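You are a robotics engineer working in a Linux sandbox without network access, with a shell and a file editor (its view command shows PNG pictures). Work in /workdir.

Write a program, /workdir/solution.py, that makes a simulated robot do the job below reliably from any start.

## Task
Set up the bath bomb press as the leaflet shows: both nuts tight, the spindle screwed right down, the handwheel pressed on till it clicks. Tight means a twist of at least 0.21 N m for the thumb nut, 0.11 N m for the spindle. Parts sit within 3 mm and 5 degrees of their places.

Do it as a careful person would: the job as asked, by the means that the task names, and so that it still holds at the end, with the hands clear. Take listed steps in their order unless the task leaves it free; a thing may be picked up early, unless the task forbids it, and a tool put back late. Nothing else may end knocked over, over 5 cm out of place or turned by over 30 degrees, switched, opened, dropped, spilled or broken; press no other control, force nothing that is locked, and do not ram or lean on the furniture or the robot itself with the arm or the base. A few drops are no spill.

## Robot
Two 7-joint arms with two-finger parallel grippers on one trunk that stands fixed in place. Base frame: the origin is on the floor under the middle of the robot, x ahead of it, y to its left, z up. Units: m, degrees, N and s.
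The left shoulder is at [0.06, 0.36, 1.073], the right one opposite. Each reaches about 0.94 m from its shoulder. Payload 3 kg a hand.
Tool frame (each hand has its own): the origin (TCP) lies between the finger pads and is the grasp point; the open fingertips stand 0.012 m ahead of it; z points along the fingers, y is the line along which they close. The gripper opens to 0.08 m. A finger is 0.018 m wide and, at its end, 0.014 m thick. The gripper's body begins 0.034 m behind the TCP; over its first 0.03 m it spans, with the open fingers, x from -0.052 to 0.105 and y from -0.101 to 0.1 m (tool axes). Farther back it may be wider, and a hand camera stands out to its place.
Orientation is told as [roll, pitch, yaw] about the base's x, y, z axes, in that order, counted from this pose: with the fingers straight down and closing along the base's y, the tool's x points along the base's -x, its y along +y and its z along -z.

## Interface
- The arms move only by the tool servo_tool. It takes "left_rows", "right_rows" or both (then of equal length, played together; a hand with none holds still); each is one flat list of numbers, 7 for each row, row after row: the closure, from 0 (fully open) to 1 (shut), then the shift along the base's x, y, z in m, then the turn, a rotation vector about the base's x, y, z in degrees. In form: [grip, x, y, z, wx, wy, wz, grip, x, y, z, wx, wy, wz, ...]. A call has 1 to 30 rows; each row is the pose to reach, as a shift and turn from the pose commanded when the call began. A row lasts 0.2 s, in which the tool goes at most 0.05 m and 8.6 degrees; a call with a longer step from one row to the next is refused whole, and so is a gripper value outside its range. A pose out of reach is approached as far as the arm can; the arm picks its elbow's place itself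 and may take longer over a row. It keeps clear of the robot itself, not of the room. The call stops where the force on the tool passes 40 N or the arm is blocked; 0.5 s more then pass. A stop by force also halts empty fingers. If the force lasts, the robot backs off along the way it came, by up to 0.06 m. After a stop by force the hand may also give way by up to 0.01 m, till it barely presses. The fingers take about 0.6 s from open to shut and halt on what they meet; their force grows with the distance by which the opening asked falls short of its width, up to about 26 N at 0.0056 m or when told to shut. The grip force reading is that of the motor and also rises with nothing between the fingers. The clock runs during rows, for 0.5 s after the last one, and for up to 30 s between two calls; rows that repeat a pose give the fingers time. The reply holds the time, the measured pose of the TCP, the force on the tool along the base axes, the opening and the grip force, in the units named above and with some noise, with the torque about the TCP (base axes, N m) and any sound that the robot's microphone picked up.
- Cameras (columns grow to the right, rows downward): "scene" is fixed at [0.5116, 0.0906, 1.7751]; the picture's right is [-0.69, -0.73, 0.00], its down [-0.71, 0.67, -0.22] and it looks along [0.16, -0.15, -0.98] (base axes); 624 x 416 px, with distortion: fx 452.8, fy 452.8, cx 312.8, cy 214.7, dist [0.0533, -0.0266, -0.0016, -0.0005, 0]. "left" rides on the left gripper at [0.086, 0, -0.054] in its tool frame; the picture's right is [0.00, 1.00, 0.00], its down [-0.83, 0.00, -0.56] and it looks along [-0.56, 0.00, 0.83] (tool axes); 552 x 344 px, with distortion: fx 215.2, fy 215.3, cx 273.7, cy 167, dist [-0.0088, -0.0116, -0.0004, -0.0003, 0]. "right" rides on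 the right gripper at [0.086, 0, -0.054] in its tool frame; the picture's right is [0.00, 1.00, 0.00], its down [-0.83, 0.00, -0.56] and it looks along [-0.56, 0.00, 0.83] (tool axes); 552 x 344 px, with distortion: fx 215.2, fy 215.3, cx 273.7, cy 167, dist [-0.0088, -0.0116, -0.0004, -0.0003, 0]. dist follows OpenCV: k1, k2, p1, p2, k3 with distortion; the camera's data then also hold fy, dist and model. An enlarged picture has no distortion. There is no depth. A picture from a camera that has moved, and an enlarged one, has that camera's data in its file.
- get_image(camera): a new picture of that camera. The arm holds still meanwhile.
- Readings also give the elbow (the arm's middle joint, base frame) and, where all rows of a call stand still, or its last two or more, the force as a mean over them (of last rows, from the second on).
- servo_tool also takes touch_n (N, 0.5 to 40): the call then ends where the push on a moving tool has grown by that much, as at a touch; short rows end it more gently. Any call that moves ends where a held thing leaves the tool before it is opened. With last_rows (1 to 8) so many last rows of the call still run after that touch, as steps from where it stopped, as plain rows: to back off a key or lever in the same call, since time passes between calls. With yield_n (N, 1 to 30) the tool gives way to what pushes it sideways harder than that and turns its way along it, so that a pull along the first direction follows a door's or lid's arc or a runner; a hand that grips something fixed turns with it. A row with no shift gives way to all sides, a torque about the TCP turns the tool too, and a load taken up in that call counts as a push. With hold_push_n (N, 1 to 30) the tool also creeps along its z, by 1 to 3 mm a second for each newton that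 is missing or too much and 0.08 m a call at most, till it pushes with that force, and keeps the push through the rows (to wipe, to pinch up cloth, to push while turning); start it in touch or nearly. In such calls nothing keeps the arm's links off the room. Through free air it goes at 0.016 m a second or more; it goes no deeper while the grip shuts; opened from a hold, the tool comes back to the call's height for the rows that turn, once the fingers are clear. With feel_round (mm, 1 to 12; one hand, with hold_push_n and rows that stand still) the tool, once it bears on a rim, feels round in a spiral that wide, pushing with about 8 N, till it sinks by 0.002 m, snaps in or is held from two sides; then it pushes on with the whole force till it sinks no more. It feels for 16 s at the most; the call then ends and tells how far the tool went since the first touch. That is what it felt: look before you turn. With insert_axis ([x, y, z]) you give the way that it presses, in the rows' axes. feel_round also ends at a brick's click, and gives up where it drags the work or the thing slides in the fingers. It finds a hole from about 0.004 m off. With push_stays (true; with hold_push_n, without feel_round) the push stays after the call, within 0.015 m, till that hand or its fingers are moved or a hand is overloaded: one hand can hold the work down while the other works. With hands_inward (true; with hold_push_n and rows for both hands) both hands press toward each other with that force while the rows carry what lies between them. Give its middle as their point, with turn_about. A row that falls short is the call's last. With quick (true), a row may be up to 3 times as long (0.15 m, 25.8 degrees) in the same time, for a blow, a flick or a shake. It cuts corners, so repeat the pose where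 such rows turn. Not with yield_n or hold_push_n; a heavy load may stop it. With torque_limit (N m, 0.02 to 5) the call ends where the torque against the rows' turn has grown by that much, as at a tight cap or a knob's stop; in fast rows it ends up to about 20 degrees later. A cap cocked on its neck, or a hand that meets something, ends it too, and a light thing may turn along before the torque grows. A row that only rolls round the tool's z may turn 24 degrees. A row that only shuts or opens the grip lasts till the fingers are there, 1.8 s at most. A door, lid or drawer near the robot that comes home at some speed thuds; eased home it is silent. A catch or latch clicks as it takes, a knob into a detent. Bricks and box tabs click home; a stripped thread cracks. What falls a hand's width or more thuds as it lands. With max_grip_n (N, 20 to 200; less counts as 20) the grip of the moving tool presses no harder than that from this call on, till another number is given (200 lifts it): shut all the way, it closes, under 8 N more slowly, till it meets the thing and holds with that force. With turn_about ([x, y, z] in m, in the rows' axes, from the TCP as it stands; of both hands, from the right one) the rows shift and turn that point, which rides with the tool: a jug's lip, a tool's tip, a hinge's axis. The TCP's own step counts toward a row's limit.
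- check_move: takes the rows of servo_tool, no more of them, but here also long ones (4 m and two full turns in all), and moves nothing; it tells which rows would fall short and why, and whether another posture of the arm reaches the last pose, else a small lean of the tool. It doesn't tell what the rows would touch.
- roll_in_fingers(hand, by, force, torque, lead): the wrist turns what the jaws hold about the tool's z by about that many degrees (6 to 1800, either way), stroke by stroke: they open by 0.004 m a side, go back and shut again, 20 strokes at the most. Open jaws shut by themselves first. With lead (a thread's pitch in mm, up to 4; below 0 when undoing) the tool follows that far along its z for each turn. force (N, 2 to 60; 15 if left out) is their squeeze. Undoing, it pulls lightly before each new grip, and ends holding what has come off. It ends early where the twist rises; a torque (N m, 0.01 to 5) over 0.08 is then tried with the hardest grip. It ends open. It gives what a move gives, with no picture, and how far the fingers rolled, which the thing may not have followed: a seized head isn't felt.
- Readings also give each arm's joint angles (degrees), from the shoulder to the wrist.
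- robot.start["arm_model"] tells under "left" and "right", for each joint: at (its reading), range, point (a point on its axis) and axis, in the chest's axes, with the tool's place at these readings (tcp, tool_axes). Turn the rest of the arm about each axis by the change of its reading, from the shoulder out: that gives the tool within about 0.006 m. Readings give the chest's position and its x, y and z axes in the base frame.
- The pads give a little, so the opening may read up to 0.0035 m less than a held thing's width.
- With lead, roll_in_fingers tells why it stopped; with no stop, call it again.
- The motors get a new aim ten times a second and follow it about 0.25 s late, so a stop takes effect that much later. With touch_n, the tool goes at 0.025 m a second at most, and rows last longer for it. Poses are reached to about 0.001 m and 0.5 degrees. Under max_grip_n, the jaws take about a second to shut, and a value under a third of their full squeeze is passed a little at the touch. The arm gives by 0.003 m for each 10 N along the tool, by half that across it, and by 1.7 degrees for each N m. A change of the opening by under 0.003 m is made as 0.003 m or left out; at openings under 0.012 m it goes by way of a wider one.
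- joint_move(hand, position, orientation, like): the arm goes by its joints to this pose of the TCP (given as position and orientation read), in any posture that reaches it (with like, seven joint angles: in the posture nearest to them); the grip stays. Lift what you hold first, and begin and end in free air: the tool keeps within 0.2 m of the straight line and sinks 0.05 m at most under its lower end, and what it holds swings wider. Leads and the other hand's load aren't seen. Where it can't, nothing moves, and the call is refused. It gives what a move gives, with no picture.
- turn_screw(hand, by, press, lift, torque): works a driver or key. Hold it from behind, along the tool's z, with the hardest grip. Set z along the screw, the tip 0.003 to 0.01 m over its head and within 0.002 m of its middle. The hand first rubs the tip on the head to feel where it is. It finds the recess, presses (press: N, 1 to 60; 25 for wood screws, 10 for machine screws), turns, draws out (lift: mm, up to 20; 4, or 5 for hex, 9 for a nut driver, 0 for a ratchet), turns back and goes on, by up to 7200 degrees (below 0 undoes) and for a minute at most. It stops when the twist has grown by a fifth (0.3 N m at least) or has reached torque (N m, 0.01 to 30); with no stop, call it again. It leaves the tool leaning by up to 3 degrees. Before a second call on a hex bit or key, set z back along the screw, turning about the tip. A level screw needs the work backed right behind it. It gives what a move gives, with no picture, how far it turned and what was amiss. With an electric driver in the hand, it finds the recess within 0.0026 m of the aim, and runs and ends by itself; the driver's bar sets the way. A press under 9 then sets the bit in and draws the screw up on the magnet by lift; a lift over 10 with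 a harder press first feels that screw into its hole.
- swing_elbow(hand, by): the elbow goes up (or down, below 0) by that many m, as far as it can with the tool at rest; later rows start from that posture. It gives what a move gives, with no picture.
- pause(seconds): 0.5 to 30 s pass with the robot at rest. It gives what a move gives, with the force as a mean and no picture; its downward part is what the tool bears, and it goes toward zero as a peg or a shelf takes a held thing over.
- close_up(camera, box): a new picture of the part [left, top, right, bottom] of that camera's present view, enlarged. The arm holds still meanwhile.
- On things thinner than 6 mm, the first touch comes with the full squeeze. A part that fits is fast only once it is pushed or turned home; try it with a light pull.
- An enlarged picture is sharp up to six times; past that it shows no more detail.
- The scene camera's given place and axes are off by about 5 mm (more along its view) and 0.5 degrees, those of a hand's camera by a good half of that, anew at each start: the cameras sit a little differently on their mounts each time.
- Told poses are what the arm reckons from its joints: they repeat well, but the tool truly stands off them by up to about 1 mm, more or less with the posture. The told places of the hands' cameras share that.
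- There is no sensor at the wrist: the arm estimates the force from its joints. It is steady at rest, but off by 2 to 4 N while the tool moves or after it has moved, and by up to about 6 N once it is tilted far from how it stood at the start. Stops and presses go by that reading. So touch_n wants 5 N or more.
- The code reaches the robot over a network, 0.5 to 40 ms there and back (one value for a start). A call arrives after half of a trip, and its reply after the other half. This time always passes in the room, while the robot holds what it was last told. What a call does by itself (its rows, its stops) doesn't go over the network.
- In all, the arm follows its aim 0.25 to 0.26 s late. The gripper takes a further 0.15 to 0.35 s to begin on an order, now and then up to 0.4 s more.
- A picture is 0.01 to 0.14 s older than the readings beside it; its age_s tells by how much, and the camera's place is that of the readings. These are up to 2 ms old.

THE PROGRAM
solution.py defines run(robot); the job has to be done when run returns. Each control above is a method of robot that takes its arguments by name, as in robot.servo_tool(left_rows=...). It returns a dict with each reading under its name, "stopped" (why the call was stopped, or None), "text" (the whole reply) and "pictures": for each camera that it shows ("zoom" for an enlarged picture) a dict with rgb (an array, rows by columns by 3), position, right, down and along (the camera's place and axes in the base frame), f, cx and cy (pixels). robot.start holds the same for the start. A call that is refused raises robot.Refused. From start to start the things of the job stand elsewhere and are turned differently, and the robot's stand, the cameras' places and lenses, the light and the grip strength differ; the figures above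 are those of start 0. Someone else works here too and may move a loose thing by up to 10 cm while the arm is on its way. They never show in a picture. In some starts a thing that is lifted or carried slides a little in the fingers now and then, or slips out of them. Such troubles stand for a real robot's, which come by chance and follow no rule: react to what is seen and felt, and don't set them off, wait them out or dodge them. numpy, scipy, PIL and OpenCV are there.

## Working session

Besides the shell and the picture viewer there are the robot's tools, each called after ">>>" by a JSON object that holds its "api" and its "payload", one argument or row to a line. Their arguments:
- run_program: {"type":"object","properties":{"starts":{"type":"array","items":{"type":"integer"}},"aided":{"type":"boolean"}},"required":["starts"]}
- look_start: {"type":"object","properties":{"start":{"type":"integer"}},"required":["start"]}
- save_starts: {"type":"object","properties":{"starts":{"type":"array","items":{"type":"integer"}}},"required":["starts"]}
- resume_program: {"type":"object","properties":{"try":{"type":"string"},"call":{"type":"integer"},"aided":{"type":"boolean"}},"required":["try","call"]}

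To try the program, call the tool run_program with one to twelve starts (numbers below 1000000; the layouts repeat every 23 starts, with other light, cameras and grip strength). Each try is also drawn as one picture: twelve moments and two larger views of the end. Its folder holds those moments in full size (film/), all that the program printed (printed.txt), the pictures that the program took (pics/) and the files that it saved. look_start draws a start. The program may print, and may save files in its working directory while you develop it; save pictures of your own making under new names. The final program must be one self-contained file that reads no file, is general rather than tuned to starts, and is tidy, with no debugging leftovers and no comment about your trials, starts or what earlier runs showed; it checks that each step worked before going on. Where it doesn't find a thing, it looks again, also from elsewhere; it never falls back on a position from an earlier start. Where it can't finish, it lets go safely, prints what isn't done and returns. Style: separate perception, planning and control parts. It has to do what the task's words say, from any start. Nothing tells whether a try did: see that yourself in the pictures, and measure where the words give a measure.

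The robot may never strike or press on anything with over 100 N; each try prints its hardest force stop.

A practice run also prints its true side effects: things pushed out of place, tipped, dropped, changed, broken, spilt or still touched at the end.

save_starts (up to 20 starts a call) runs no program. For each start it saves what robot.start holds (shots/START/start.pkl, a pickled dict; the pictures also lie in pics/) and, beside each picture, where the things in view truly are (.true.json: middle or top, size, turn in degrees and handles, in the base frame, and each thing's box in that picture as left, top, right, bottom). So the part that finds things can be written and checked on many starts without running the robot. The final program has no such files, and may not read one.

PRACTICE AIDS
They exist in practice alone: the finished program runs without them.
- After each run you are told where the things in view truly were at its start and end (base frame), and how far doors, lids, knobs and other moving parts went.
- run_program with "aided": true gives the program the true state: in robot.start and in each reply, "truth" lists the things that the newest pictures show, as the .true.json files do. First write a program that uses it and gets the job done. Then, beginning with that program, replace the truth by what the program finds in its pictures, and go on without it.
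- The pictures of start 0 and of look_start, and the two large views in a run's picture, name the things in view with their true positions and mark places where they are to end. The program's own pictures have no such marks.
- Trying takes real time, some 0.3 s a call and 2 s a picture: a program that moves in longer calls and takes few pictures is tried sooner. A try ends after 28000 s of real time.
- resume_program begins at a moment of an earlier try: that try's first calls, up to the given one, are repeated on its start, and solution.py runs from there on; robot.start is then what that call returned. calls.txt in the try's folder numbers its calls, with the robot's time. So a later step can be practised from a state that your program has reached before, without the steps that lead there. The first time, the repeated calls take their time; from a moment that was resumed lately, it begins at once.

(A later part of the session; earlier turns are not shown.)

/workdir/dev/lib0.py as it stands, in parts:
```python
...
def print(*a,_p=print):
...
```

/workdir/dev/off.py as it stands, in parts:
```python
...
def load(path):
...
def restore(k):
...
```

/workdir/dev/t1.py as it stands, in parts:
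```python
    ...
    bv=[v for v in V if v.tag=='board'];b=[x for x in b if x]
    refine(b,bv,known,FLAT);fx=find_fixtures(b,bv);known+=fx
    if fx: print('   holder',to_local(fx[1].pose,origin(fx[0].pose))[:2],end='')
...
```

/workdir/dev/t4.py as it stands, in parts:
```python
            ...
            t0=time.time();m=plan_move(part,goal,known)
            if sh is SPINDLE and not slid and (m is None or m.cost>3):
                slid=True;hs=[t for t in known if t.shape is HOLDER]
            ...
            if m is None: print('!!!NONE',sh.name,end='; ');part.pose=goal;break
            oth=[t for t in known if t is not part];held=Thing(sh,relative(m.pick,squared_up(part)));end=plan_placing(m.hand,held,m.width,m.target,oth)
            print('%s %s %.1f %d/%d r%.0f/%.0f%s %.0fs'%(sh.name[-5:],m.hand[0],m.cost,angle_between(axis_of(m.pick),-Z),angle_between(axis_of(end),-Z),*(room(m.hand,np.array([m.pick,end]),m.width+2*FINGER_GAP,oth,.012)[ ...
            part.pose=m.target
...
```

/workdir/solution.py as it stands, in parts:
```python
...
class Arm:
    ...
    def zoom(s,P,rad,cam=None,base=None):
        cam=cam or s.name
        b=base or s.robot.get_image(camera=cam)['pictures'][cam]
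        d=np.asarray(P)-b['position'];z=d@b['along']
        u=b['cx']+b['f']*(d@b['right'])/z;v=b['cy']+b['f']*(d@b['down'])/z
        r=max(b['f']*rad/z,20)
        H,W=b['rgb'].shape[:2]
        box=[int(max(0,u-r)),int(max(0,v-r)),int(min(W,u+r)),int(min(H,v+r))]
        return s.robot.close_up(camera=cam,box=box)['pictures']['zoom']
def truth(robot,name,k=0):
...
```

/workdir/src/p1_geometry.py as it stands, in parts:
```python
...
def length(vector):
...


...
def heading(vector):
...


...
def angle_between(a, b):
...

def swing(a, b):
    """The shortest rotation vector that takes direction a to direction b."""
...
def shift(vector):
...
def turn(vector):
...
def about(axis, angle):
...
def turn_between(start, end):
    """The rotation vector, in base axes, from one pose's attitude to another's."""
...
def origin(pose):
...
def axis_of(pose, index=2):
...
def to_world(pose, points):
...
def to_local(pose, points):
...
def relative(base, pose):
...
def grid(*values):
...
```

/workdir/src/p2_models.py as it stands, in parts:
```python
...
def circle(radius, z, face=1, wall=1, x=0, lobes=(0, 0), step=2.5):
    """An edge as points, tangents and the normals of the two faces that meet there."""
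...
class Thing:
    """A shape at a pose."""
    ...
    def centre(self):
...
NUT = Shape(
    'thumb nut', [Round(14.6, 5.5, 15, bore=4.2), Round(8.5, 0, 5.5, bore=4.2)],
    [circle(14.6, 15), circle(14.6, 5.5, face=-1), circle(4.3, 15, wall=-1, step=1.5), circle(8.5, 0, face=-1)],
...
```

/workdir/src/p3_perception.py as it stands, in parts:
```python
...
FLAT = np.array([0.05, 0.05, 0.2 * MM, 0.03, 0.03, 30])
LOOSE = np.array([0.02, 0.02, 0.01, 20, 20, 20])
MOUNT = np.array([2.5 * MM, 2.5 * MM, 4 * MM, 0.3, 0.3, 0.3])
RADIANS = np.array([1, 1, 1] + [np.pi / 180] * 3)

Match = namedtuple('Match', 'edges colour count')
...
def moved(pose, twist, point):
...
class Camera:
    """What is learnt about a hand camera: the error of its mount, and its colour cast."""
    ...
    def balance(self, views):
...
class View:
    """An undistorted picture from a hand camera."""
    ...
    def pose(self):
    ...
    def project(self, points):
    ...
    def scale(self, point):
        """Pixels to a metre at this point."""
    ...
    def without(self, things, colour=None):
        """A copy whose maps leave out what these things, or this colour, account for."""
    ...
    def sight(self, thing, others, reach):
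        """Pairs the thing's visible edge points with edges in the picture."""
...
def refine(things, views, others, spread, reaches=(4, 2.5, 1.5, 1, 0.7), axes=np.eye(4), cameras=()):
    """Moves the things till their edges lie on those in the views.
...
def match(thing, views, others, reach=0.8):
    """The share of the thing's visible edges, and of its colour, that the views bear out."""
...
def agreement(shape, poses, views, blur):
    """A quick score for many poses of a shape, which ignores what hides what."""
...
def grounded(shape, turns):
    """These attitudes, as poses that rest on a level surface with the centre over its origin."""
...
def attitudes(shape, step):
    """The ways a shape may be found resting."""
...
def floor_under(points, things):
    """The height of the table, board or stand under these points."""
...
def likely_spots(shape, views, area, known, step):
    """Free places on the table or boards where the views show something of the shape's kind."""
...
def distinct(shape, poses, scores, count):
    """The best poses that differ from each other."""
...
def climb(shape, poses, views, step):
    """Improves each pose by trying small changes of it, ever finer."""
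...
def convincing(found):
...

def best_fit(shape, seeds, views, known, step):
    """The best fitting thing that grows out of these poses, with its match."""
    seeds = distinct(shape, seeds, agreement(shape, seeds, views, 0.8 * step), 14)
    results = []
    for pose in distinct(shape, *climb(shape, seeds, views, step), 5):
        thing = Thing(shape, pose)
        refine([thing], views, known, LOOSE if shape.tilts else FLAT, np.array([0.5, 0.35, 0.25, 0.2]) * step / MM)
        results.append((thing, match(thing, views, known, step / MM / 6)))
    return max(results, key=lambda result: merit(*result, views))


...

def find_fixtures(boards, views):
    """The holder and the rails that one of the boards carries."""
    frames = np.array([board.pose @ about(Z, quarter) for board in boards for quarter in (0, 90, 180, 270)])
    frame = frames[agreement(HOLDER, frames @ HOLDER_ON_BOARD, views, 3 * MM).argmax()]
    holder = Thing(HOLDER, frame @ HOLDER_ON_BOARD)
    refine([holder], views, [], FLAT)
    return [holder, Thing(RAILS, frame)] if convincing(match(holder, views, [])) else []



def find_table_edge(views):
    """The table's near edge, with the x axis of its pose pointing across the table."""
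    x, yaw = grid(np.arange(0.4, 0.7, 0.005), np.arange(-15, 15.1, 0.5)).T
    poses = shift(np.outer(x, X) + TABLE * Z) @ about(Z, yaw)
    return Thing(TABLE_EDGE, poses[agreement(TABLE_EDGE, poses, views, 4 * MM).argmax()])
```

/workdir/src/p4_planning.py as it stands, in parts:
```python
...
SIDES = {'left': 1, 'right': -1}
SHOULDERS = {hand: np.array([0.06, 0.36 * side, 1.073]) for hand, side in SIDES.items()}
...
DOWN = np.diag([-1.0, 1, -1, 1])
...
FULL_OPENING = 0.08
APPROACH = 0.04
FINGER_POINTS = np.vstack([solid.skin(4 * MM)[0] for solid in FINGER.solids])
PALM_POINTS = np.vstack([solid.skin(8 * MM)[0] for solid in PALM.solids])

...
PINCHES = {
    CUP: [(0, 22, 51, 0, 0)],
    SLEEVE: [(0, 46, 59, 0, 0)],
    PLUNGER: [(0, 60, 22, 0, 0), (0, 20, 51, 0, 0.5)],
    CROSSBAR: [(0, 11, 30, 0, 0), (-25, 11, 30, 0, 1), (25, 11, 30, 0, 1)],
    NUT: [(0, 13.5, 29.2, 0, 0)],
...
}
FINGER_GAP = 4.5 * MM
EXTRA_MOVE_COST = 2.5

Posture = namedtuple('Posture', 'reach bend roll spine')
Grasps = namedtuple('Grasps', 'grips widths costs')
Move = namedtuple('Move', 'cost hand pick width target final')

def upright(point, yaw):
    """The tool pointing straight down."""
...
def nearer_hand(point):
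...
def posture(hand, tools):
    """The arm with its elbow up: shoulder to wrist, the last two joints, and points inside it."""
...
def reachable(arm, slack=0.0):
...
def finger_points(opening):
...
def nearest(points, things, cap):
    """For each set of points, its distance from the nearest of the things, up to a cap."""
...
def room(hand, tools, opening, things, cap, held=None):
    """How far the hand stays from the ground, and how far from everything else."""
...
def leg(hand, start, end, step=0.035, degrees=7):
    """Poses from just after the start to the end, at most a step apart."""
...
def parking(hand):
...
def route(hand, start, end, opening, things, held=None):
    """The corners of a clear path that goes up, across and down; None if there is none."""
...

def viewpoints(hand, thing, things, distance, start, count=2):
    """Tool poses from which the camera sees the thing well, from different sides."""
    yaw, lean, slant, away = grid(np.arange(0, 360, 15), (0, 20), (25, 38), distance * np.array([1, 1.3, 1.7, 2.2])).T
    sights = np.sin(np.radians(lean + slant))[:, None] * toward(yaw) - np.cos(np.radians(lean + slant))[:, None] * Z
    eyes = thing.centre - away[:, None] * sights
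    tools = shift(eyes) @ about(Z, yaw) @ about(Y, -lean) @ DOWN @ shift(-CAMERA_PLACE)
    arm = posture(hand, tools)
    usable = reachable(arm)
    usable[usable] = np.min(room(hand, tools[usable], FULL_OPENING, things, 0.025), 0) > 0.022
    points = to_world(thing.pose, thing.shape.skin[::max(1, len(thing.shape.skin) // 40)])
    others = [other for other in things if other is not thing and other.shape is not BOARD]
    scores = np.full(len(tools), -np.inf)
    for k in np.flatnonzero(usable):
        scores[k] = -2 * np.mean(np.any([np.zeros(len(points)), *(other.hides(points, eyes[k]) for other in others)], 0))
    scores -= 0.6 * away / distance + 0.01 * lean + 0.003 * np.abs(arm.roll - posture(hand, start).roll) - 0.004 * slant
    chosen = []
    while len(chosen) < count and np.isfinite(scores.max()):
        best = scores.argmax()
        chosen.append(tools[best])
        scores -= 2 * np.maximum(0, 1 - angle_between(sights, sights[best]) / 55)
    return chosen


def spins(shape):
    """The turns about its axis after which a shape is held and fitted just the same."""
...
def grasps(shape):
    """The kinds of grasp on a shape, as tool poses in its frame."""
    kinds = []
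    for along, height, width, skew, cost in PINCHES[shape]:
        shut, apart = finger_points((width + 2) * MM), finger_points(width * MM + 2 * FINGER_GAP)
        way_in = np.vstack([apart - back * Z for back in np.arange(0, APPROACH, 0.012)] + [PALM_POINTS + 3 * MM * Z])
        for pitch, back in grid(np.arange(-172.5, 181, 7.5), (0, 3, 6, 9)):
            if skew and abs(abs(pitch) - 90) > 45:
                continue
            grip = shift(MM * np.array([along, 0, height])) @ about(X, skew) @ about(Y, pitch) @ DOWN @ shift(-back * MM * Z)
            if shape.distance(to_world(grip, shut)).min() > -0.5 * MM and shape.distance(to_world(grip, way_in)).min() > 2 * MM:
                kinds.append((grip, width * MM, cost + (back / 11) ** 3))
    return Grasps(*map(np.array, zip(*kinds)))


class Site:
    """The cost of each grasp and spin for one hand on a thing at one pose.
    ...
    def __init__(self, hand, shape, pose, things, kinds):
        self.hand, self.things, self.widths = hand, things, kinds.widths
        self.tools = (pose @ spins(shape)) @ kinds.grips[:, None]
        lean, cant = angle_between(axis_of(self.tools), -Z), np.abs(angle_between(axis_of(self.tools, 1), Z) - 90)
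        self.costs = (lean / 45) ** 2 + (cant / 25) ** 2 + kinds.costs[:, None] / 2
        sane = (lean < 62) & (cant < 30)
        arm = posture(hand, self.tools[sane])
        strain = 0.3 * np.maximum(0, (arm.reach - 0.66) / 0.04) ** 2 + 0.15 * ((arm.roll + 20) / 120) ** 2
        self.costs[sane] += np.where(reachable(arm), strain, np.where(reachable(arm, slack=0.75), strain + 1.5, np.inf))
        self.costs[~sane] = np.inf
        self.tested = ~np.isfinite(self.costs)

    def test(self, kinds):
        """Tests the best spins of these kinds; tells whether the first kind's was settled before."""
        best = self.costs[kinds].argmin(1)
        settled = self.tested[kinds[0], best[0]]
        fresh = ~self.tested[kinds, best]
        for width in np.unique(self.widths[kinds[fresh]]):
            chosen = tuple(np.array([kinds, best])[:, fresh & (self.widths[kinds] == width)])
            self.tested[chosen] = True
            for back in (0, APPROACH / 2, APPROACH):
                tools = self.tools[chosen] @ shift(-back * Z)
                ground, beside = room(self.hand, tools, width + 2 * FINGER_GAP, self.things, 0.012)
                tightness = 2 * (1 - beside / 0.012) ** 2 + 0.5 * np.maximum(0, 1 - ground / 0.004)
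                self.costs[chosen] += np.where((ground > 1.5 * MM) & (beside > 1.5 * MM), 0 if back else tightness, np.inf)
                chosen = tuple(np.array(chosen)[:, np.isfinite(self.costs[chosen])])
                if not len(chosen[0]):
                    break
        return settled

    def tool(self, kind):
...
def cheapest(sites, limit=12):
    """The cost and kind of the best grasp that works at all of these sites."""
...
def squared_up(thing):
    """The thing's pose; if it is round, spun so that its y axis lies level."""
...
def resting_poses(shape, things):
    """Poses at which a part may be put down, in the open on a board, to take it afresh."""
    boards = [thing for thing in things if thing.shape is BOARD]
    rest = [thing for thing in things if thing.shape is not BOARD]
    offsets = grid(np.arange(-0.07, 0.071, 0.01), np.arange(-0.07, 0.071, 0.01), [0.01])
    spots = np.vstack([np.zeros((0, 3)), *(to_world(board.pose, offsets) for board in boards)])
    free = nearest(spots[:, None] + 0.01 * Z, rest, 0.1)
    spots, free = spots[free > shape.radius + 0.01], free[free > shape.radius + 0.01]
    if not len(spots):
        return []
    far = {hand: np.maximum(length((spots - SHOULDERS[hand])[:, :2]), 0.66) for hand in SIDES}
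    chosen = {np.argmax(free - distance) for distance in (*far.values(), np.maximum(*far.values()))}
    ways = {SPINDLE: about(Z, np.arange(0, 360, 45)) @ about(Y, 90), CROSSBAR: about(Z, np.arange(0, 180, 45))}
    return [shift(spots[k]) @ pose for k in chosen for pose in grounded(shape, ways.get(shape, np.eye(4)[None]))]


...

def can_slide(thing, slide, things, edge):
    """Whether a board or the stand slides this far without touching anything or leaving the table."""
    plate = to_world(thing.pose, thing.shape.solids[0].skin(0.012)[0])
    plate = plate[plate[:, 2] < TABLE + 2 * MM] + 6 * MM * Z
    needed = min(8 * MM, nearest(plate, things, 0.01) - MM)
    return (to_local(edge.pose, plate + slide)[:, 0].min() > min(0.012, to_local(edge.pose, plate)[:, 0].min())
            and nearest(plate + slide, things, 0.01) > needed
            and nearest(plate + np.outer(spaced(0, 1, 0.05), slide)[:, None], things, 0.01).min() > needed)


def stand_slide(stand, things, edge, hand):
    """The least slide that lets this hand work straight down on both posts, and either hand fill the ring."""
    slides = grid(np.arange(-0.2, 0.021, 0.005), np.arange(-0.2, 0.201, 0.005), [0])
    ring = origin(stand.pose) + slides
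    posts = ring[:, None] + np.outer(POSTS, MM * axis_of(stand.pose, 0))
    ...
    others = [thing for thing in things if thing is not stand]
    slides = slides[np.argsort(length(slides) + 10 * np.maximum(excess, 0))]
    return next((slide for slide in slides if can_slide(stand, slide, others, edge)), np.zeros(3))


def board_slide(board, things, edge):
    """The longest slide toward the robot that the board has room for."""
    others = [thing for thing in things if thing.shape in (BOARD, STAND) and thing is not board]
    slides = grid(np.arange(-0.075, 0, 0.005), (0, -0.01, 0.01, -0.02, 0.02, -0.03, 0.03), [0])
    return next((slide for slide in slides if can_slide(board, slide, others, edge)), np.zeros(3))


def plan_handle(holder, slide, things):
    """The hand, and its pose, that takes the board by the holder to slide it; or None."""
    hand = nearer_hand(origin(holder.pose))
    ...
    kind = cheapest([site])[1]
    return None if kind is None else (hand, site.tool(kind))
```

View /tmp/m.png

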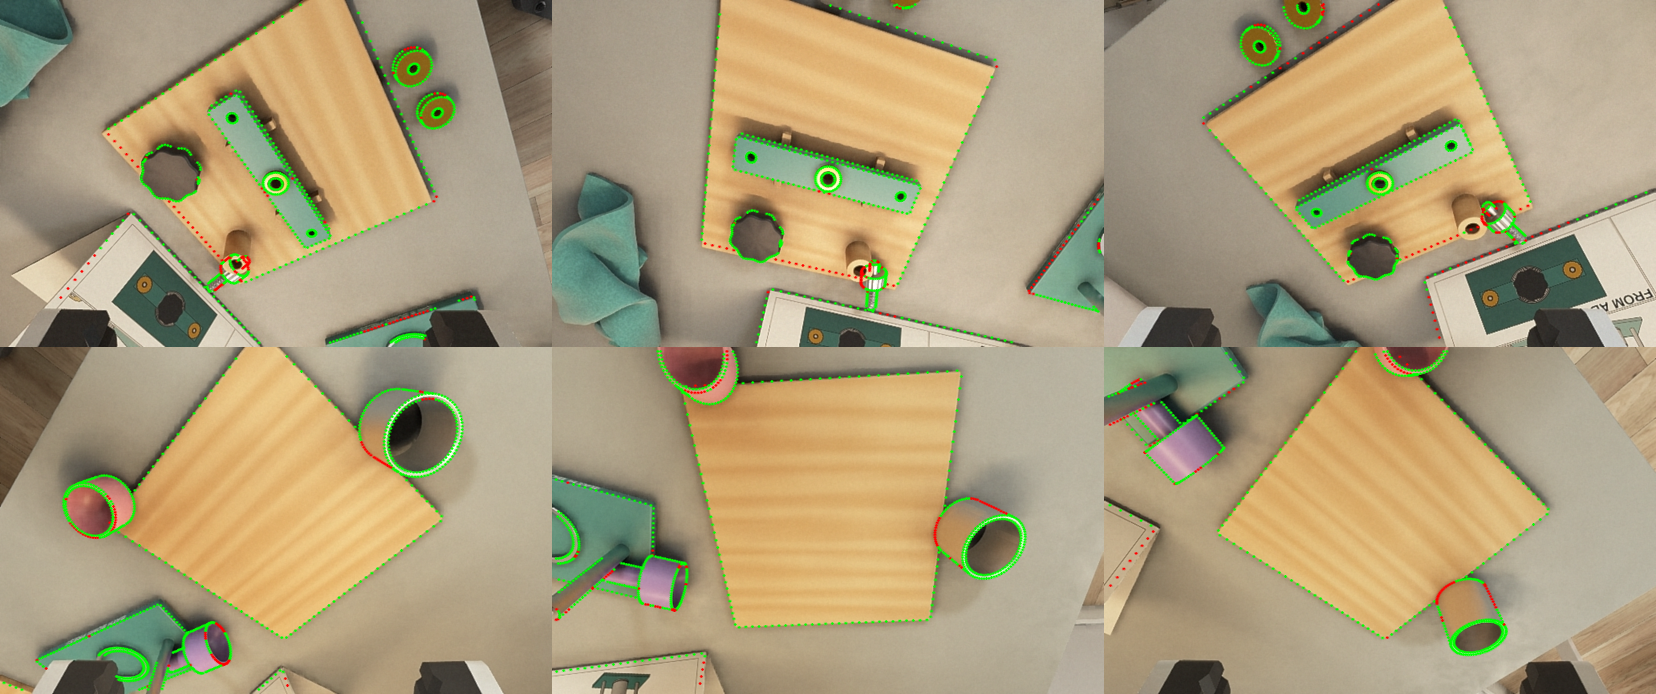

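```bash
cd /workdir/src; python - <<'E'
p='p4_planning.py';s=open(p).read()
s=s.replace("FINGER_GAP = 4.5 * MM\n","FINGER_GAPS = ((5, 0), (2.5, 1.2))\n")
s=s.replace("Grasps = namedtuple('Grasps', 'grips widths costs')\nMove = namedtuple('Move', 'cost hand pick width target final')","Grasps = namedtuple('Grasps', 'grips widths openings costs')\nMove = namedtuple('Move', 'cost hand pick width opening target final')")
s=s.replace("shut, apart = finger_points((width + 2) * MM), finger_points(width * MM + 2 * FINGER_GAP)","shut, apart = finger_points((width + 2) * MM), finger_points((width + 8) * MM)")
s=s.replace("                kinds.append((grip, width * MM, cost + (back / 11) ** 3))","                kinds += [(grip, width * MM, (width + 2 * gap) * MM, cost + (back / 11) ** 3 + risk) for gap, risk in FINGER_GAPS]")
s=s.replace("self.hand, self.things, self.widths = hand, things, kinds.widths","self.hand, self.things, self.openings = hand, things, kinds.openings")
s=s.replace('''        for width in np.unique(self.widths[kinds[fresh]]):
            chosen = tuple(np.array([kinds, best])[:, fresh & (self.widths[kinds] == width)])''','''        for opening in np.unique(self.openings[kinds[fresh]]):
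            chosen = tuple(np.array([kinds, best])[:, fresh & (self.openings[kinds] == opening)])''')
s=s.replace("room(self.hand, tools, width + 2 * FINGER_GAP, self.things, 0.012)","room(self.hand, tools, opening, self.things, 0.012)")
a=s.index("    ways = {SPINDLE");b=s.index("def can_slide")
s=s[:a]+'''    lying = about(Z, np.arange(0, 360, 45)) @ about(Y, 90)
    ways = {CROSSBAR: about(Z, np.arange(0, 180, 45)), SPINDLE: lying, NUT: [np.eye(4)], WHEEL: [np.eye(4)]}
    return [shift(spots[k]) @ pose for pose in grounded(shape, np.array(ways.get(shape, [np.eye(4), *lying]))) for k in chosen]


def plan_move(part, goal, things):
    """The next move that brings a part toward its goal, directly or by way of rests; or None."""
    kinds = grasps(part.shape)
    others = [thing for thing in things if thing is not part]

    def sites(pose):
        return {hand: Site(hand, part.shape, pose, others, kinds) for hand in SIDES}

    def link(first, second, limit):
        return min((cheapest([first[hand], second[hand]], limit) + (hand,) for hand in SIDES), key=lambda option: option[0])

    picks = sites(squared_up(part))
    best, move, stops = 16, None, []
    for target in (goal, *resting_poses(part.shape, others)):
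        standing = axis_of(target)[2] > 0.9
        toll = 0 if target is goal else EXTRA_MOVE_COST * (1 if standing or part.shape is SPINDLE else 2)
        if stops and best < toll + 1:
            break
        ends = sites(target)
        onward = min((toll + rest + link(ends, stop, best - toll - rest)[0] for stop, rest in stops), default=0)
        if standing and len(stops) < 2 and np.isfinite(onward):
            stops.append((ends, onward))
        cost, kind, hand = link(picks, ends, best - onward)
        if kind is not None:
            best = cost + onward
            move = Move(cost, hand, picks[hand].tool(kind), kinds.widths[kind], kinds.openings[kind], target, target is goal)
    return move


def plan_placing(hand, held, opening, target, things):
    """The tool pose that brings a held part to its target, as it now sits in the fingers; or None."""
    kinds = Grasps(np.linalg.inv(held.pose)[None], None, np.array([opening]), np.zeros(1))
    site = Site(hand, held.shape, target, things, kinds)
    return None if cheapest([site])[1] is None else site.tool(0)


'''+s[b:]
s=s.replace('''def can_slide(thing, slide, things, edge):
    """Whether a board or the stand slides this far without touching anything or leaving the table."""''','''def can_slide(thing, slide, things, edge, inset):
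    """Whether a board or the stand slides this far without touching anything or nearing the table's edge."""''')
s=s.replace("> min(0.012, to_local(edge.pose, plate)[:, 0].min())",">= min(inset, to_local(edge.pose, plate)[:, 0].min())")
s=s.replace("can_slide(stand, slide, others, edge))","can_slide(stand, slide, others, edge, 0.012))").replace("can_slide(board, slide, others, edge))","can_slide(board, slide, others, edge, -0.03))")
s=s.replace("np.arange(-0.075, 0, 0.005)","np.arange(-0.08, 0, 0.005)")
s=s.replace('''"""The hand, and its pose, that takes the board by the holder to slide it; or None."""''','''"""The hand, tool pose and opening that take the board by the holder to slide it; or None."""''')
s=s.replace("(hand, site.tool(kind))\n","(hand, site.tool(kind), site.openings[kind])\n")
open(p,'w').write(s)
p='p3_perception.py';s=open(p).read()
s=s.replace('''def find_fixtures(''','''def fit_board(board, views, known):
    """Refines a board's pose. It is almost square, so it is also tried turned by a quarter."""
    others = [thing for thing in known if thing is not board]
    turned = Thing(BOARD, board.pose @ about(Z, 90))
    for option in (board, turned):
        refine([option], views, others, FLAT, (8, 6, 4, 2.5, 1.5, 1))
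    board.pose = max((board, turned), key=lambda option: match(option, views, others, 1.2).edges).pose


def find_fixtures(''')
open(p,'w').write(s)
E
cd ../dev; sed -i 's/refine(b,bv,known,FLAT);fx/[fit_board(x,bv,known) for x in b];print("   boards",[err(x,T) for x in b],end="");fx/' t1.py
sed -i 's/held,m.width,m.target/held,m.opening,m.target/; s/m.width+2\*FINGER_GAP/m.opening/; s/m.cost>3)/m.cost>3.5)/' t4.py
(python t1.py 0 1 2 3 4 5 > /tmp/a.txt &  python t1.py 6 7 8 9 10 11 > /tmp/b.txt; wait); grep -ho "boards.*holder \[[^]]*\]\|NO [a-z]*" /tmp/a.txt /tmp/b.txt
(python t4.py 1 3  > /tmp/a.txt 2>&1 &  python t4.py 5 7 > /tmp/b.txt 2>&1; wait); echo; cat /tmp/a.txt /tmp/b.txt
```

```text
boards ['d0 y-0.0', 'd0 y-0.1']   holder [-0.055   0.0801]
boards ['d0 y0.4', 'd1 y-0.6']   holder [-0.0552  0.0801]
boards ['d1 y-0.1', 'd0 y-0.3']   holder [-0.0549  0.0803]
boards ['d1 y0.0', 'd1 y0.5']   holder [-0.0545  0.0799]
boards ['d0 y-0.2', 'd1 y-0.3']   holder [-0.0554  0.0802]
boards ['d1 y0.4', 'd3 y0.3']   holder [-0.055   0.0846]
boards ['d2 y-0.2', 'd1 y-0.2']   holder [-0.0553  0.0804]
boards ['d0 y0.0', 'd1 y-0.0']   holder [-0.055   0.0801]
boards ['d1 y0.7', 'd0 y0.2']   holder [-0.0549  0.0801]
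boards ['d1 y0.3', 'd2 y0.1']   holder [-0.0548  0.08  ]
boards ['d0 y0.1', 'd0 y-0.5']   holder [-0.055   0.0802]

1 stand [0.7403 0.1525] slide [-0.075 -0.145] 0.3s posts [0.6491 0.7695] left 0.7
    cup l 0.8 7/7 r12/5 1s; leeve l 0.2 15/0 r12/12 0s; unger l 0.2 8/7 r12/12 0s; ssbar r 0.1 0/0 r12/12 1s; b nut r 3.0 3/0 r2/12 3s; b nut l 0.2 2/0 r12/12 1s; indle r 2.6 22/22 r3/12 REST w27 12s; indle r 2.5 44/44 r12/12 0s; wheel r 0.1 10/7 r12/12 0s; 
3 stand [ 0.7945 -0.0829] slide [-0.08  0.02] 0.0s posts [0.7593 0.6835] left 0.779
    cup r 0.2 1/0 r12/10 1s; leeve l 0.2 0/0 r12/12 0s; unger l 2.0 22/22 r12/3 0s; ssbar r 0.1 0/0 r12/12 0s; b nut r 0.2 4/0 r12/12 0s; b nut r 0.2 2/7 r12/12 0s; [None 10s SLIDE [-0.08  0.  ] True] indle r 5.6 31/27 r12/11 REST w20 10s; indle r 2.5 44/45 r12/12 0s; wheel r 0.0 2/0 r12/12 0s; 
5 stand [0.751  0.0462] slide [-0.09  -0.035] 0.0s posts [0.7634 0.6524] left 0.695
    cup r 1.2 22/7 r12/5 2s; leeve l 0.1 10/0 r12/12 0s; unger l 0.5 8/7 r12/12 REST w22 2s; unger l 2.4 29/59 r12/12 0s; ssbar r 1.4 0/0 r7/12 1s; b nut r 0.3 4/0 r12/12 1s; b nut r 0.2 2/0 r12/12 1s; indle r 0.2 0/0 r12/11 REST w27 7s; indle r 2.5 44/44 r11/12 0s; wheel r 0.2 9/7 r12/12 0s; 
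7 stand [0.6931 0.0512] slide [-0.025 -0.055] 0.0s posts [0.6465 0.7655] left 0.709
    cup l 0.8 7/7 r12/5 1s; leeve l 0.0 1/0 r12/12 0s; unger l 0.1 0/0 r12/12 0s; ssbar r 0.1 0/0 r12/12 0s; b nut r 0.1 2/0 r12/11 0s; b nut r 0.6 3/22 r12/11 1s; [5.6 18s SLIDE [-0.08  0.  ] True] indle r 1.6 19/22 r12/12 REST w11 12s; indle l 2.4 44/44 r12/12 0s; wheel r 0.0 1/0 r12/12 0s; 
```

```bash
cd /workdir/dev; cat > t6.py <<'E'
from off import *
for k in range(12):
    V,cams,T,known=restore(k);bv=[v for v in V if v.tag=='board']
    print(k,[t['size'][:2] for t in T if 'board' in t['name']],end=' ')
    for b in [t for t in known if t.shape is BOARD]:
        o=Thing(BOARD,b.pose@about(Z,90));oth=[t for t in known if t is not b];refine([o],bv,oth,FLAT,(8,6,4,2.5,1.5,1))
        print('%.0f %.2f/%.2f'%(heading(axis_of(b.pose,0))%180,match(b,bv,oth,1.2).edges,match(o,bv,oth,1.2).edges),end='; ')
    print()
E
python t6.py
```

```text
0 [[0.23, 0.24], [0.23, 0.24]] 90 0.83/0.53; 95 0.83/0.41; 
1 [[0.23, 0.24], [0.23, 0.24]] 90 0.68/0.40; 90 0.84/0.46; 
2 [[0.23, 0.24], [0.23, 0.24]] 84 0.90/0.54; 96 0.88/0.47; 
3 [[0.23, 0.24], [0.23, 0.24]] 90 0.88/0.42; 80 0.87/0.47; 
4 [[0.23, 0.24], [0.23, 0.24]] 90 0.78/0.42; 87 0.74/0.42; 
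5 [[0.23, 0.24], [0.23, 0.24]] 90 0.83/0.47; 94 0.78/0.48; 
6 [[0.23, 0.24], [0.23, 0.24]] 92 0.82/0.38; 85 0.58/0.47; 
7 [[0.23, 0.24], [0.23, 0.24]] 87 0.81/0.51; 86 0.77/0.48; 
8 [[0.23, 0.24], [0.23, 0.24]] 107 0.85/0.52; 93 0.85/0.49; 
9 [[0.23, 0.24], [0.23, 0.24]] 87 0.87/0.44; 93 0.85/0.31; 
10 [[0.23, 0.24], [0.23, 0.24]] 90 0.88/0.45; 82 0.75/0.45; 
11 [[0.23, 0.24], [0.23, 0.24]] 90 0.83/0.52; 87 0.80/0.48; 
```

```bash
cd /workdir; ls runs; cat dev/e13.py | head -40; for d in runs/01[3-9]* runs/02*; do echo == $d; grep -i "twist\|rolled" $d/log.txt | cut -c1-420 | tail -3; done 2>/dev/null | head -40
```

```text
002_start0
003_start8
004_start9
005_start9
006_start9
007_start9
008_start9
009_start9
010_start0
010_start1
010_start10
010_start11
010_start2
010_start3
010_start4
010_start5
010_start6
010_start7
010_start8
010_start9
011_start9
012_start9
013_start9
014_start9
015_start9
016_start9
017_start9
C=np.array([0.7187,-0.0005,0.74]);YA=-63.76
def run(robot):
    robot.start=robot.pause(seconds=0.5)
    L=Arm(robot,'left');Rr=Arm(robot,'right');Rr.grip=1-0.0427/0.08
    def up(): Rr.take(robot.swing_elbow(hand='right',by=0.3))
    def look(n='spindle'): L.zoom(C+[0,0,0.17],0.05);tr(robot,n,'left')
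    for tq in (0.25,0.3,0.35):
        Rr.to([C[0],C[1],0.911],ori(60))
        Rr.take(robot.roll_in_fingers(hand='right',by=90,force=15,torque=tq,lead=1.75));Rr.show('roll');look()
    Rr.by([0,0,0.07]);Rr.jaw(0.075)
    g=np.array([0.837,-0.339,0.774])
    Rr.go(g+[0,0,0.2],ori(0));up();Rr.to(g+[0,0,0.05]);Rr.zoom(g,0.045);Rr.to(g,step=0.008);Rr.jaw(0);Rr.show('grip');Rr.by([0,0,0.05],step=0.01);Rr.zoom(Rr.p,0.045)
    Rr.go([0.80,-0.3,0.99]);Rr.go(C+[0,0,0.25],ori(28));up();Rr.to([C[0],C[1],0.924+0.024+0.006]);look('wheel');Rr.zoom(Rr.p-[0,0,0.02],0.045)
    t=[x for x in robot.get_image(camera='left')['truth'] if 'wheel' in x['name']][0]
    Rr.to(Rr.p+[C[0]-t['centre'][0],C[1]-t['centre'][1],0]);look('wheel')
    Rr.go(Rr.p-[0,0,0.022],step=0.002,touch_n=7);Rr.show('down');look('wheel')
    for k in range(9):
        r=Rr.rows([[1,0,0,-0.001,0,0,0],[1,0,0,-0.0015,0,0,0],[1,0,0,-0.0015,0,0,0]]);Rr.show('press');tr(robot,'wheel','left')
        if r['stopped'] or Rr.f[2]>32: break
    print(Rr.r);look('wheel')
    Rr.jaw(0.075);Rr.by([0,0,0.05]);look('wheel')
== runs/013_start9
== runs/014_start9
== runs/015_start9
roll right t 603.7 p [7.194e-01 1.000e-04 9.105e-01] o [1.2, -1.6, 84.8] f [-0.2  0.4 -0.6] tq [ 0.11 -0.11 -0.05] open 0.0427 gf 0.1 q [16.1, 48.4, 17.8, 71.4, -12.7, 62.4, -50.6] stop the twist at the wrist rose to the torque asked for ['fingers rolled: 316.0', 'strokes: 5', 'stopped: the twist at the wrist rose to the torque asked for']
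fingers rolled: 316.0
stopped: the twist at the wrist rose to the torque asked for
== runs/016_start9
roll right t 619.7 p [ 0.7186 -0.0016  0.9116] o [0.0, -0.1, 50.3] f [ 0.9  0.5 -2.4] tq [ 0.16 -0.06 -0.05] open 0.0425 gf 0.1 q [20.9, 46.9, 11.1, 72.4, -9.1, 61.5, -17.4] stop the twist at the wrist rose to the torque asked for ['fingers rolled: 2.0', 'strokes: 2', 'stopped: the twist at the wrist rose to the torque asked for']
roll right t 634.4 p [ 0.7192 -0.0012  0.9107] o [0.1, 0.2, 49.6] f [ 0.1 -0.2 -0.9] tq [ 0.04 -0.03  0.08] open 0.0425 gf 0.2 q [21.1, 47.2, 10.9, 71.9, -9.1, 61.9, -16.8] stop the twist at the wrist rose to the torque asked for ['fingers rolled: 2.0', 'strokes: 2', 'stopped: the twist at the wrist rose to the torque asked for']
roll right t 650.6 p [ 0.719  -0.0014  0.911 ] o [0.0, -0.1, 48.9] f [-0.6  0.6 -1.6] tq [ 0.07 -0.2   0.  ] open 0.0425 gf 0.0 q [21.1, 47.0, 10.8, 72.4, -8.9, 61.4, -16.1] stop the twist at the wrist rose to the torque asked for ['fingers rolled: 32.0', 'strokes: 2', 'stopped: the twist at the wrist rose to the torque asked for']
== runs/017_start9
== runs/02*
```

```bash
cd /workdir; grep -h "^roll" runs/01[1-5]*/log.txt | sed 's/ q \[[^]]*\]//; s/tq \[[^]]*\]//' | cut -c1-260 | head -24; cat runs/017_start9/log.txt | cut -c1-330 | head -8
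```

```text
roll right t 448.5 p [ 0.7189 -0.0014  0.9184] o [0.0, 0.2, 27.9] f [ 1.7 -1.2 -0.6]  open 0.0423 gf 0.1 stop None ['fingers rolled: 360.0', 'strokes: 4']
roll right t 478.0 p [ 0.7192 -0.001   0.9174] o [0.4, -0.1, 27.8] f [-0.9 -0.3 -1.3]  open 0.0423 gf 0.1 stop None ['fingers rolled: 360.0', 'strokes: 4']
roll right t 507.5 p [ 0.7188 -0.0012  0.9151] o [0.9, 0.1, 27.4] f [ 0.9 -0.4 -1.9]  open 0.0423 gf 0.0 stop None ['fingers rolled: 360.0', 'strokes: 4']
roll right t 536.5 p [ 7.196e-01 -7.000e-04  9.139e-01] o [1.3, 0.3, 27.3] f [-0.2 -1.4 -2.4]  open 0.0423 gf 0.0 stop None ['fingers rolled: 360.0', 'strokes: 4']
roll right t 566.1 p [ 0.7199 -0.001   0.912 ] o [2.2, 0.5, 27.0] f [ 0.4 -1.1  0. ]  open 0.0425 gf 0.1 stop None ['fingers rolled: 360.0', 'strokes: 4']
roll right t 603.7 p [7.194e-01 1.000e-04 9.105e-01] o [1.2, -1.6, 84.8] f [-0.2  0.4 -0.6]  open 0.0427 gf 0.1 stop the twist at the wrist rose to the torque asked for ['fingers rolled: 316.0', 'strokes: 5', 'stopped: the twist at the wrist rose to the torque
begin right t 677.9 p [ 7.198e-01 -7.000e-04  9.377e-01] o [-0.2, 0.1, 27.8] f [-0.9 -0.7 -0.3] tq [ 0.21 -0.23 -0.05] open 0.0527 gf 39.7 q [23.2, 45.4, 8.0, 70.6, -6.5, 64.5, 3.8] stop None []
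press 15 right t 681.5 p [ 7.200e-01 -6.000e-04  9.374e-01] o [-0.2, -0.1, 27.8] f [-5.7 -3.6 15.2] tq [ 0.16 -0.09 -0.06] open 0.0527 gf 40.1 q [23.2, 45.4, 8.0, 70.7, -6.5, 64.2, 3.8] stop None []
       [('black handwheel', [0.72, 0.0, 0.927], -66.0, 0)]
['stopped', 'text', 'time', 'chest position', 'chest axes', 'truth', 'pictures']
press 22 right t 685.1 p [ 7.195e-01 -8.000e-04  9.366e-01] o [-0.1, -0.3, 27.8] f [-6.9 -4.2 22.1] tq [ 0.16  0.17 -0.16] open 0.0527 gf 39.7 q [23.1, 45.3, 8.1, 71.1, -6.4, 63.8, 3.8] stop None ['heard: snap']
       [('black handwheel', [0.719, -0.001, 0.926], -66.0, 0)]
['stopped', 'text', 'time', 'chest position', 'chest axes', 'heard', 'truth', 'pictures']
press 26 right t 688.7 p [ 7.195e-01 -8.000e-04  9.366e-01] o [-0.1, -0.4, 27.8] f [-8.4 -5.3 25.3] tq [ 0.19  0.13 -0.16] open 0.0527 gf 40.1 q [23.1, 45.2, 8.1, 71.3, -6.4, 63.6, 3.8] stop None []
```

```bash
cd /workdir/src; python - <<'E'
p='p3_perception.py';s=open(p).read()
a=s.index('def best_fit(');b=s.index('def find_fixtures(')
s=s[:a]+'''def best_fit(shape, poses, views, known, step, spread, axes=np.eye(4)):
    """The best fitting thing that grows out of these poses; None if none convinces."""
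    results = []
    for pose in poses:
        thing = Thing(shape, pose)
        refine([thing], views, known, spread, np.array([0.6, 0.4, 0.3, 0.2, 0.15, 0.12]) * step / MM, axes)
        results.append((thing, match(thing, views, known, step / MM / 6)))
    thing, found = max(results, key=lambda result: merit(*result, views))
    return thing if convincing(found) else None


def find(shape, views, known, area=WORK_AREA, guess=None):
    """Searches an area of the table for a thing of this shape; None if there is none."""
    step = float(np.clip(shape.radius / 12, 5 * MM, 15 * MM))
    views = [view.without(known, 'teal' if shape in (SLEEVE, SPINDLE) else None) for view in views]
    spots = likely_spots(shape, views, area, known, step)
    poses = [] if guess is None else [guess]
    if len(spots):
        rests = attitudes(shape, step)
        if shape is LEAFLET:
            rests = rests[axis_of(rests, 1)[:, 0] > 0.8]
        seeds = (shift(spots)[:, None] @ rests).reshape(-1, 4, 4)
        seeds = distinct(shape, seeds, agreement(shape, seeds, views, 0.8 * step), 14)
        poses += list(distinct(shape, *climb(shape, seeds, views, step), 5))
    return best_fit(shape, poses, views, known, step, LOOSE if shape.tilts else FLAT) if poses else None


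def refit(thing, views, known, spread, scatter=3 * MM, turns=(0,)):
    """Measures a thing that is close to where it was; tells whether it was there."""
    others = [other for other in known if other is not thing]
    offsets = scatter * np.array([(0, 0, 0), X, -X, Y, -Y])
    poses = [shift(offset) @ thing.pose @ about(Z, angle) for angle in turns for offset in offsets]
    found = best_fit(thing.shape, poses, [view.without(others) for view in views], others, max(5 * MM, scatter), spread)
    if found:
        thing.pose = found.pose
    return bool(found)


def gauge(held, view, known):
    """The held part's pose in the tool frame, after any slide in the fingers; None if it isn't seen."""
    view, shape = view.without(known), held.shape
    x, z, pitch, skew = grid(*[np.arange(-12, 13, 3) * MM] * 2, np.arange(-30, 31, 7.5),
                             np.arange(-24, 25, 12) if shape is SPINDLE else [0]).T
    slides = view.tool @ shift(np.outer(x, X) + np.outer(z, Z)) @ about(Z, skew) @ about(Y, pitch) @ held.pose
    poses = [view.tool @ held.pose, *distinct(shape, slides, agreement(shape, slides, [view], 2 * MM), 3)]
    found = best_fit(shape, poses, [view], known, 5 * MM, HELD, view.tool)
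    return found and relative(view.tool, found.pose)


'''+s[b:]
a=s.index('def find_fixtures(');b=s.index('def find_table_edge')
s=s[:a]+'''def find_fixtures(boards, views):
    """The holder and the rails that one of the boards carries."""
    frames = np.array([board.pose @ about(Z, half) for board in boards for half in (0, 180)])
    frame = frames[agreement(HOLDER, frames @ HOLDER_ON_BOARD, views, 3 * MM).argmax()]
    holder = Thing(HOLDER, frame @ HOLDER_ON_BOARD)
    return [holder, Thing(RAILS, frame)] if refit(holder, views, [], FLAT) else []


'''+s[b:]
s=s.replace("def find_table_edge(views):","def find_table_edge(views, limit):").replace("np.arange(0.4, 0.7, 0.005)","np.arange(limit - 0.25, limit, 0.005)")
s=s.replace("LOOSE = np.array([0.02, 0.02, 0.01, 20, 20, 20])\n","LOOSE = np.array([0.02, 0.02, 0.01, 20, 20, 20])\nHELD = np.array([4 * MM, 0.3 * MM, 4 * MM, 0.7, 8, 1])\nGUIDE = np.array([1.5 * MM, 1.5 * MM, 0.2 * MM, 0.05, 0.05, 0.5])\n")
s=s.rstrip('\n')+'''


def around(point, half):
    return point[0] - half, point[0] + half, point[1] - half, point[1] + half


class Scene:
    """Everything found so far, apart from what a hand holds."""

    def __init__(self):
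        self.things, self.fitted = [], []
        self.stand = self.edge = None

    def add(self, thing):
        if thing:
            self.things.append(thing)
        return thing

    def forget(self, thing):
        self.things, self.fitted = self.others(thing), [part for part in self.fitted if part is not thing]

    def others(self, thing):
        return [other for other in self.things if other is not thing]

    def loose(self, shape):
        return [thing for thing in self.things if thing.shape is shape and thing not in self.fitted]

    def riders(self, plate):
        """The things that rest on a board or on the stand."""
        return [thing for thing in self.others(plate)
                if thing.shape.solids[0] not in PLATES and floor_under(thing.centre[None], [plate])[0] > TABLE]

    def carry(self, things, change):
        for thing in things:
            thing.pose = change @ thing.pose

'''
open(p,'w').write(s)

p='p4_planning.py';s=open(p).read()
a=s.index('def plan_handle')
s=s[:a]+'''def plan_drag(handle, slide, things, moving):
    """The hand and tool pose that drag the board by its holder, or the stand by its ring; or None."""
    if handle.shape is STAND:
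        grips = shift((HOOK_HEIGHT + 0.015) * Z) @ about(Y, [0, -7.5, 7.5]) @ DOWN
        kinds, obstacles = Grasps(grips, None, np.full(3, HOOK_OPENING), np.zeros(3)), things
    else:
        kinds, obstacles = grasps(HOLDER), [thing for thing in things if thing is not handle]
    hand = nearer_hand(origin(handle.pose))
    site = Site(hand, handle.shape, handle.pose, obstacles, kinds)
    while (kind := cheapest([site])[1]) is not None:
        way = shift(np.outer(np.linspace(0.1, 1, 10), slide)) @ site.tool(kind)
        beside = room(hand, way, kinds.openings[kind], [thing for thing in things if thing not in moving], 0.01)[1]
        if reachable(posture(hand, way), slack=0.75).all() and beside.min() > 3 * MM:
            return hand, site.tool(kind), kinds.openings[kind]
        site.costs[kind, site.costs[kind].argmin()] = np.inf
    return None


def plan_overhead(point, opening, things, hands):
    """The first of these hands that reaches a point straight from above, with its tool pose; or None."""
    for hand in hands:
        tools = upright(point, heading(point - SHOULDERS[hand]) + SIDES[hand] * np.array([0, -30, 30, -60, 60, -90]))
        for tool in tools[reachable(posture(hand, tools), slack=0.75)]:
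            if np.min(room(hand, tool[None], opening, things, 0.01)) > 2 * MM:
                return hand, tool
    return None


def aligned(part, goal):
    """The goal, spun as near as may be to how the part is turned now."""
    if part.shape is CROSSBAR:
        return min(goal @ spins(CROSSBAR), key=lambda pose: length(turn_between(part.pose, pose)))
    pose = turn(swing(axis_of(part.pose), axis_of(goal))) @ part.pose
    return shift(origin(goal) - origin(pose)) @ pose


def misfit(part, goal):
    """How far a part is from its goal: sideways, upward, and in angle."""
    offset = origin(part.pose) - origin(goal)
    return length(offset[:2]), offset[2], length(turn_between(part.pose, aligned(part, goal)))

'''
s=s.replace("APPROACH = 0.04\n","APPROACH = 0.04\nHOOK_HEIGHT, HOOK_OPENING = 0.028, 0.018\n")
s=s.replace('''def viewpoints(hand, thing, things, distance, start, count=2):
    """Tool poses from which the camera sees the thing well, from different sides."""''','''def viewpoints(hand, thing, things, distance, start, count):
    """Tool poses from which the camera sees the thing well, from different sides."""''')
s=s.replace('''        scores -= 2 * np.maximum(0, 1 - angle_between(sights, sights[best]) / 55)
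    return chosen
''','''        scores -= 2 * np.maximum(0, 1 - angle_between(sights, sights[best]) / 55)
    chosen.sort(key=lambda tool: posture(hand, tool).roll)
    return min(chosen, chosen[::-1], key=lambda tools: sum(length(turn_between(start, tool)) for tool in tools[:1]))
''')
open(p,'w').write(s)
E
cat > p5_control.py <<'E'
# ======================================================================================
# Control
# ======================================================================================

ROWS_PER_CALL = 24
TOUCH = 9


class Trouble(Exception):
    """Something went otherwise than planned; the step has to be looked at afresh."""


class Arm:
    """One arm with its gripper and camera. held is the part in its fingers, in the tool frame."""

    def __init__(self, robot, hand):
        self.robot, self.hand, self.camera = robot, hand, Camera()
        self.closure, self.held, self.held_width, self.heard = 0.0, None, 0.0, ''
        self.read(robot.start)
        picture = robot.start['pictures'][hand]
        self.lens = View(picture, Camera(), self.tool, self.opening)
        self.mount = relative(self.tool, self.lens.told)

    def read(self, reply):
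        self.tool = shift(reply[f'{self.hand}_position'])
        self.tool[:3, :3] = Rotation.from_euler('xyz', reply[f'{self.hand}_orientation'], degrees=True).as_matrix() @ DOWN[:3, :3]
        self.opening = reply[f'{self.hand}_opening']
        self.heard += str(reply.get('heard') or '')
        return reply

    @property
    def part(self):
        """The held part in the base frame."""
        return Thing(self.held.shape, self.tool @ self.held.pose)

    def play(self, tools, **options):
        """Runs through these tool poses; tells why the robot stopped, if it did."""
        for first in range(0, len(tools), ROWS_PER_CALL):
            rows = [float(value) for tool in tools[first:first + ROWS_PER_CALL]
                    for value in (self.closure, *(origin(tool) - origin(self.tool)), *turn_between(self.tool, tool))]
            stopped = self.read(self.robot.servo_tool(**{f'{self.hand}_rows': rows}, **options))['stopped']
            if self.held and self.opening < self.held_width - max(4 * MM, 0.3 * self.held_width):
                raise Trouble(f'the {self.held.shape.name} slipped out of the fingers')
            if stopped:
                return stopped
        return None

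    def follow(self, tools, **options):
        """Runs through poses where nothing should be in the way."""
        stopped = self.play(tools, **options)
        if stopped:
            raise Trouble(f'the {self.hand} arm stopped: {stopped}')
        if length(origin(tools[-1]) - origin(self.tool)) > 8 * MM:
            raise Trouble(f'the {self.hand} arm fell short of its aim')

    def creep(self, goal, touch=TOUCH):
        """Goes slowly toward a pose; tells whether it touched something."""
        return bool(self.play(leg(self.hand, self.tool, goal, 4 * MM, 2), touch_n=touch))

    def settle(self, goal):
        """Goes to a pose close by, and corrects what it misses."""
        for _ in range(3):
            if length(origin(goal) - origin(self.tool)) < 0.25 * MM and length(turn_between(self.tool, goal)) < 0.3:
                return
            self.follow(leg(self.hand, self.tool, goal, 6 * MM, 3))

    def nudge(self, vector, step=0.01):
        self.follow(leg(self.hand, self.tool, shift(vector) @ self.tool, step))

    def travel(self, goal, things):
        """Goes up, across and down to a pose, feeling its way where the room gets tight."""
        corners = route(self.hand, self.tool, goal, self.opening, things, self.held)
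        if corners is None:
            raise Trouble(f'there is no clear path for the {self.hand} arm')
        start = self.tool
        self.follow(np.concatenate([leg(self.hand, a, b) for a, b in zip([start, *corners], corners[:-1])]))
        if length(turn_between(start, goal)) > 30:
            self.read(self.robot.swing_elbow(hand=self.hand, by=0.3))
        if length(origin(goal) - origin(self.tool)) > 2 * MM:
            descent = leg(self.hand, self.tool, goal, 0.015)
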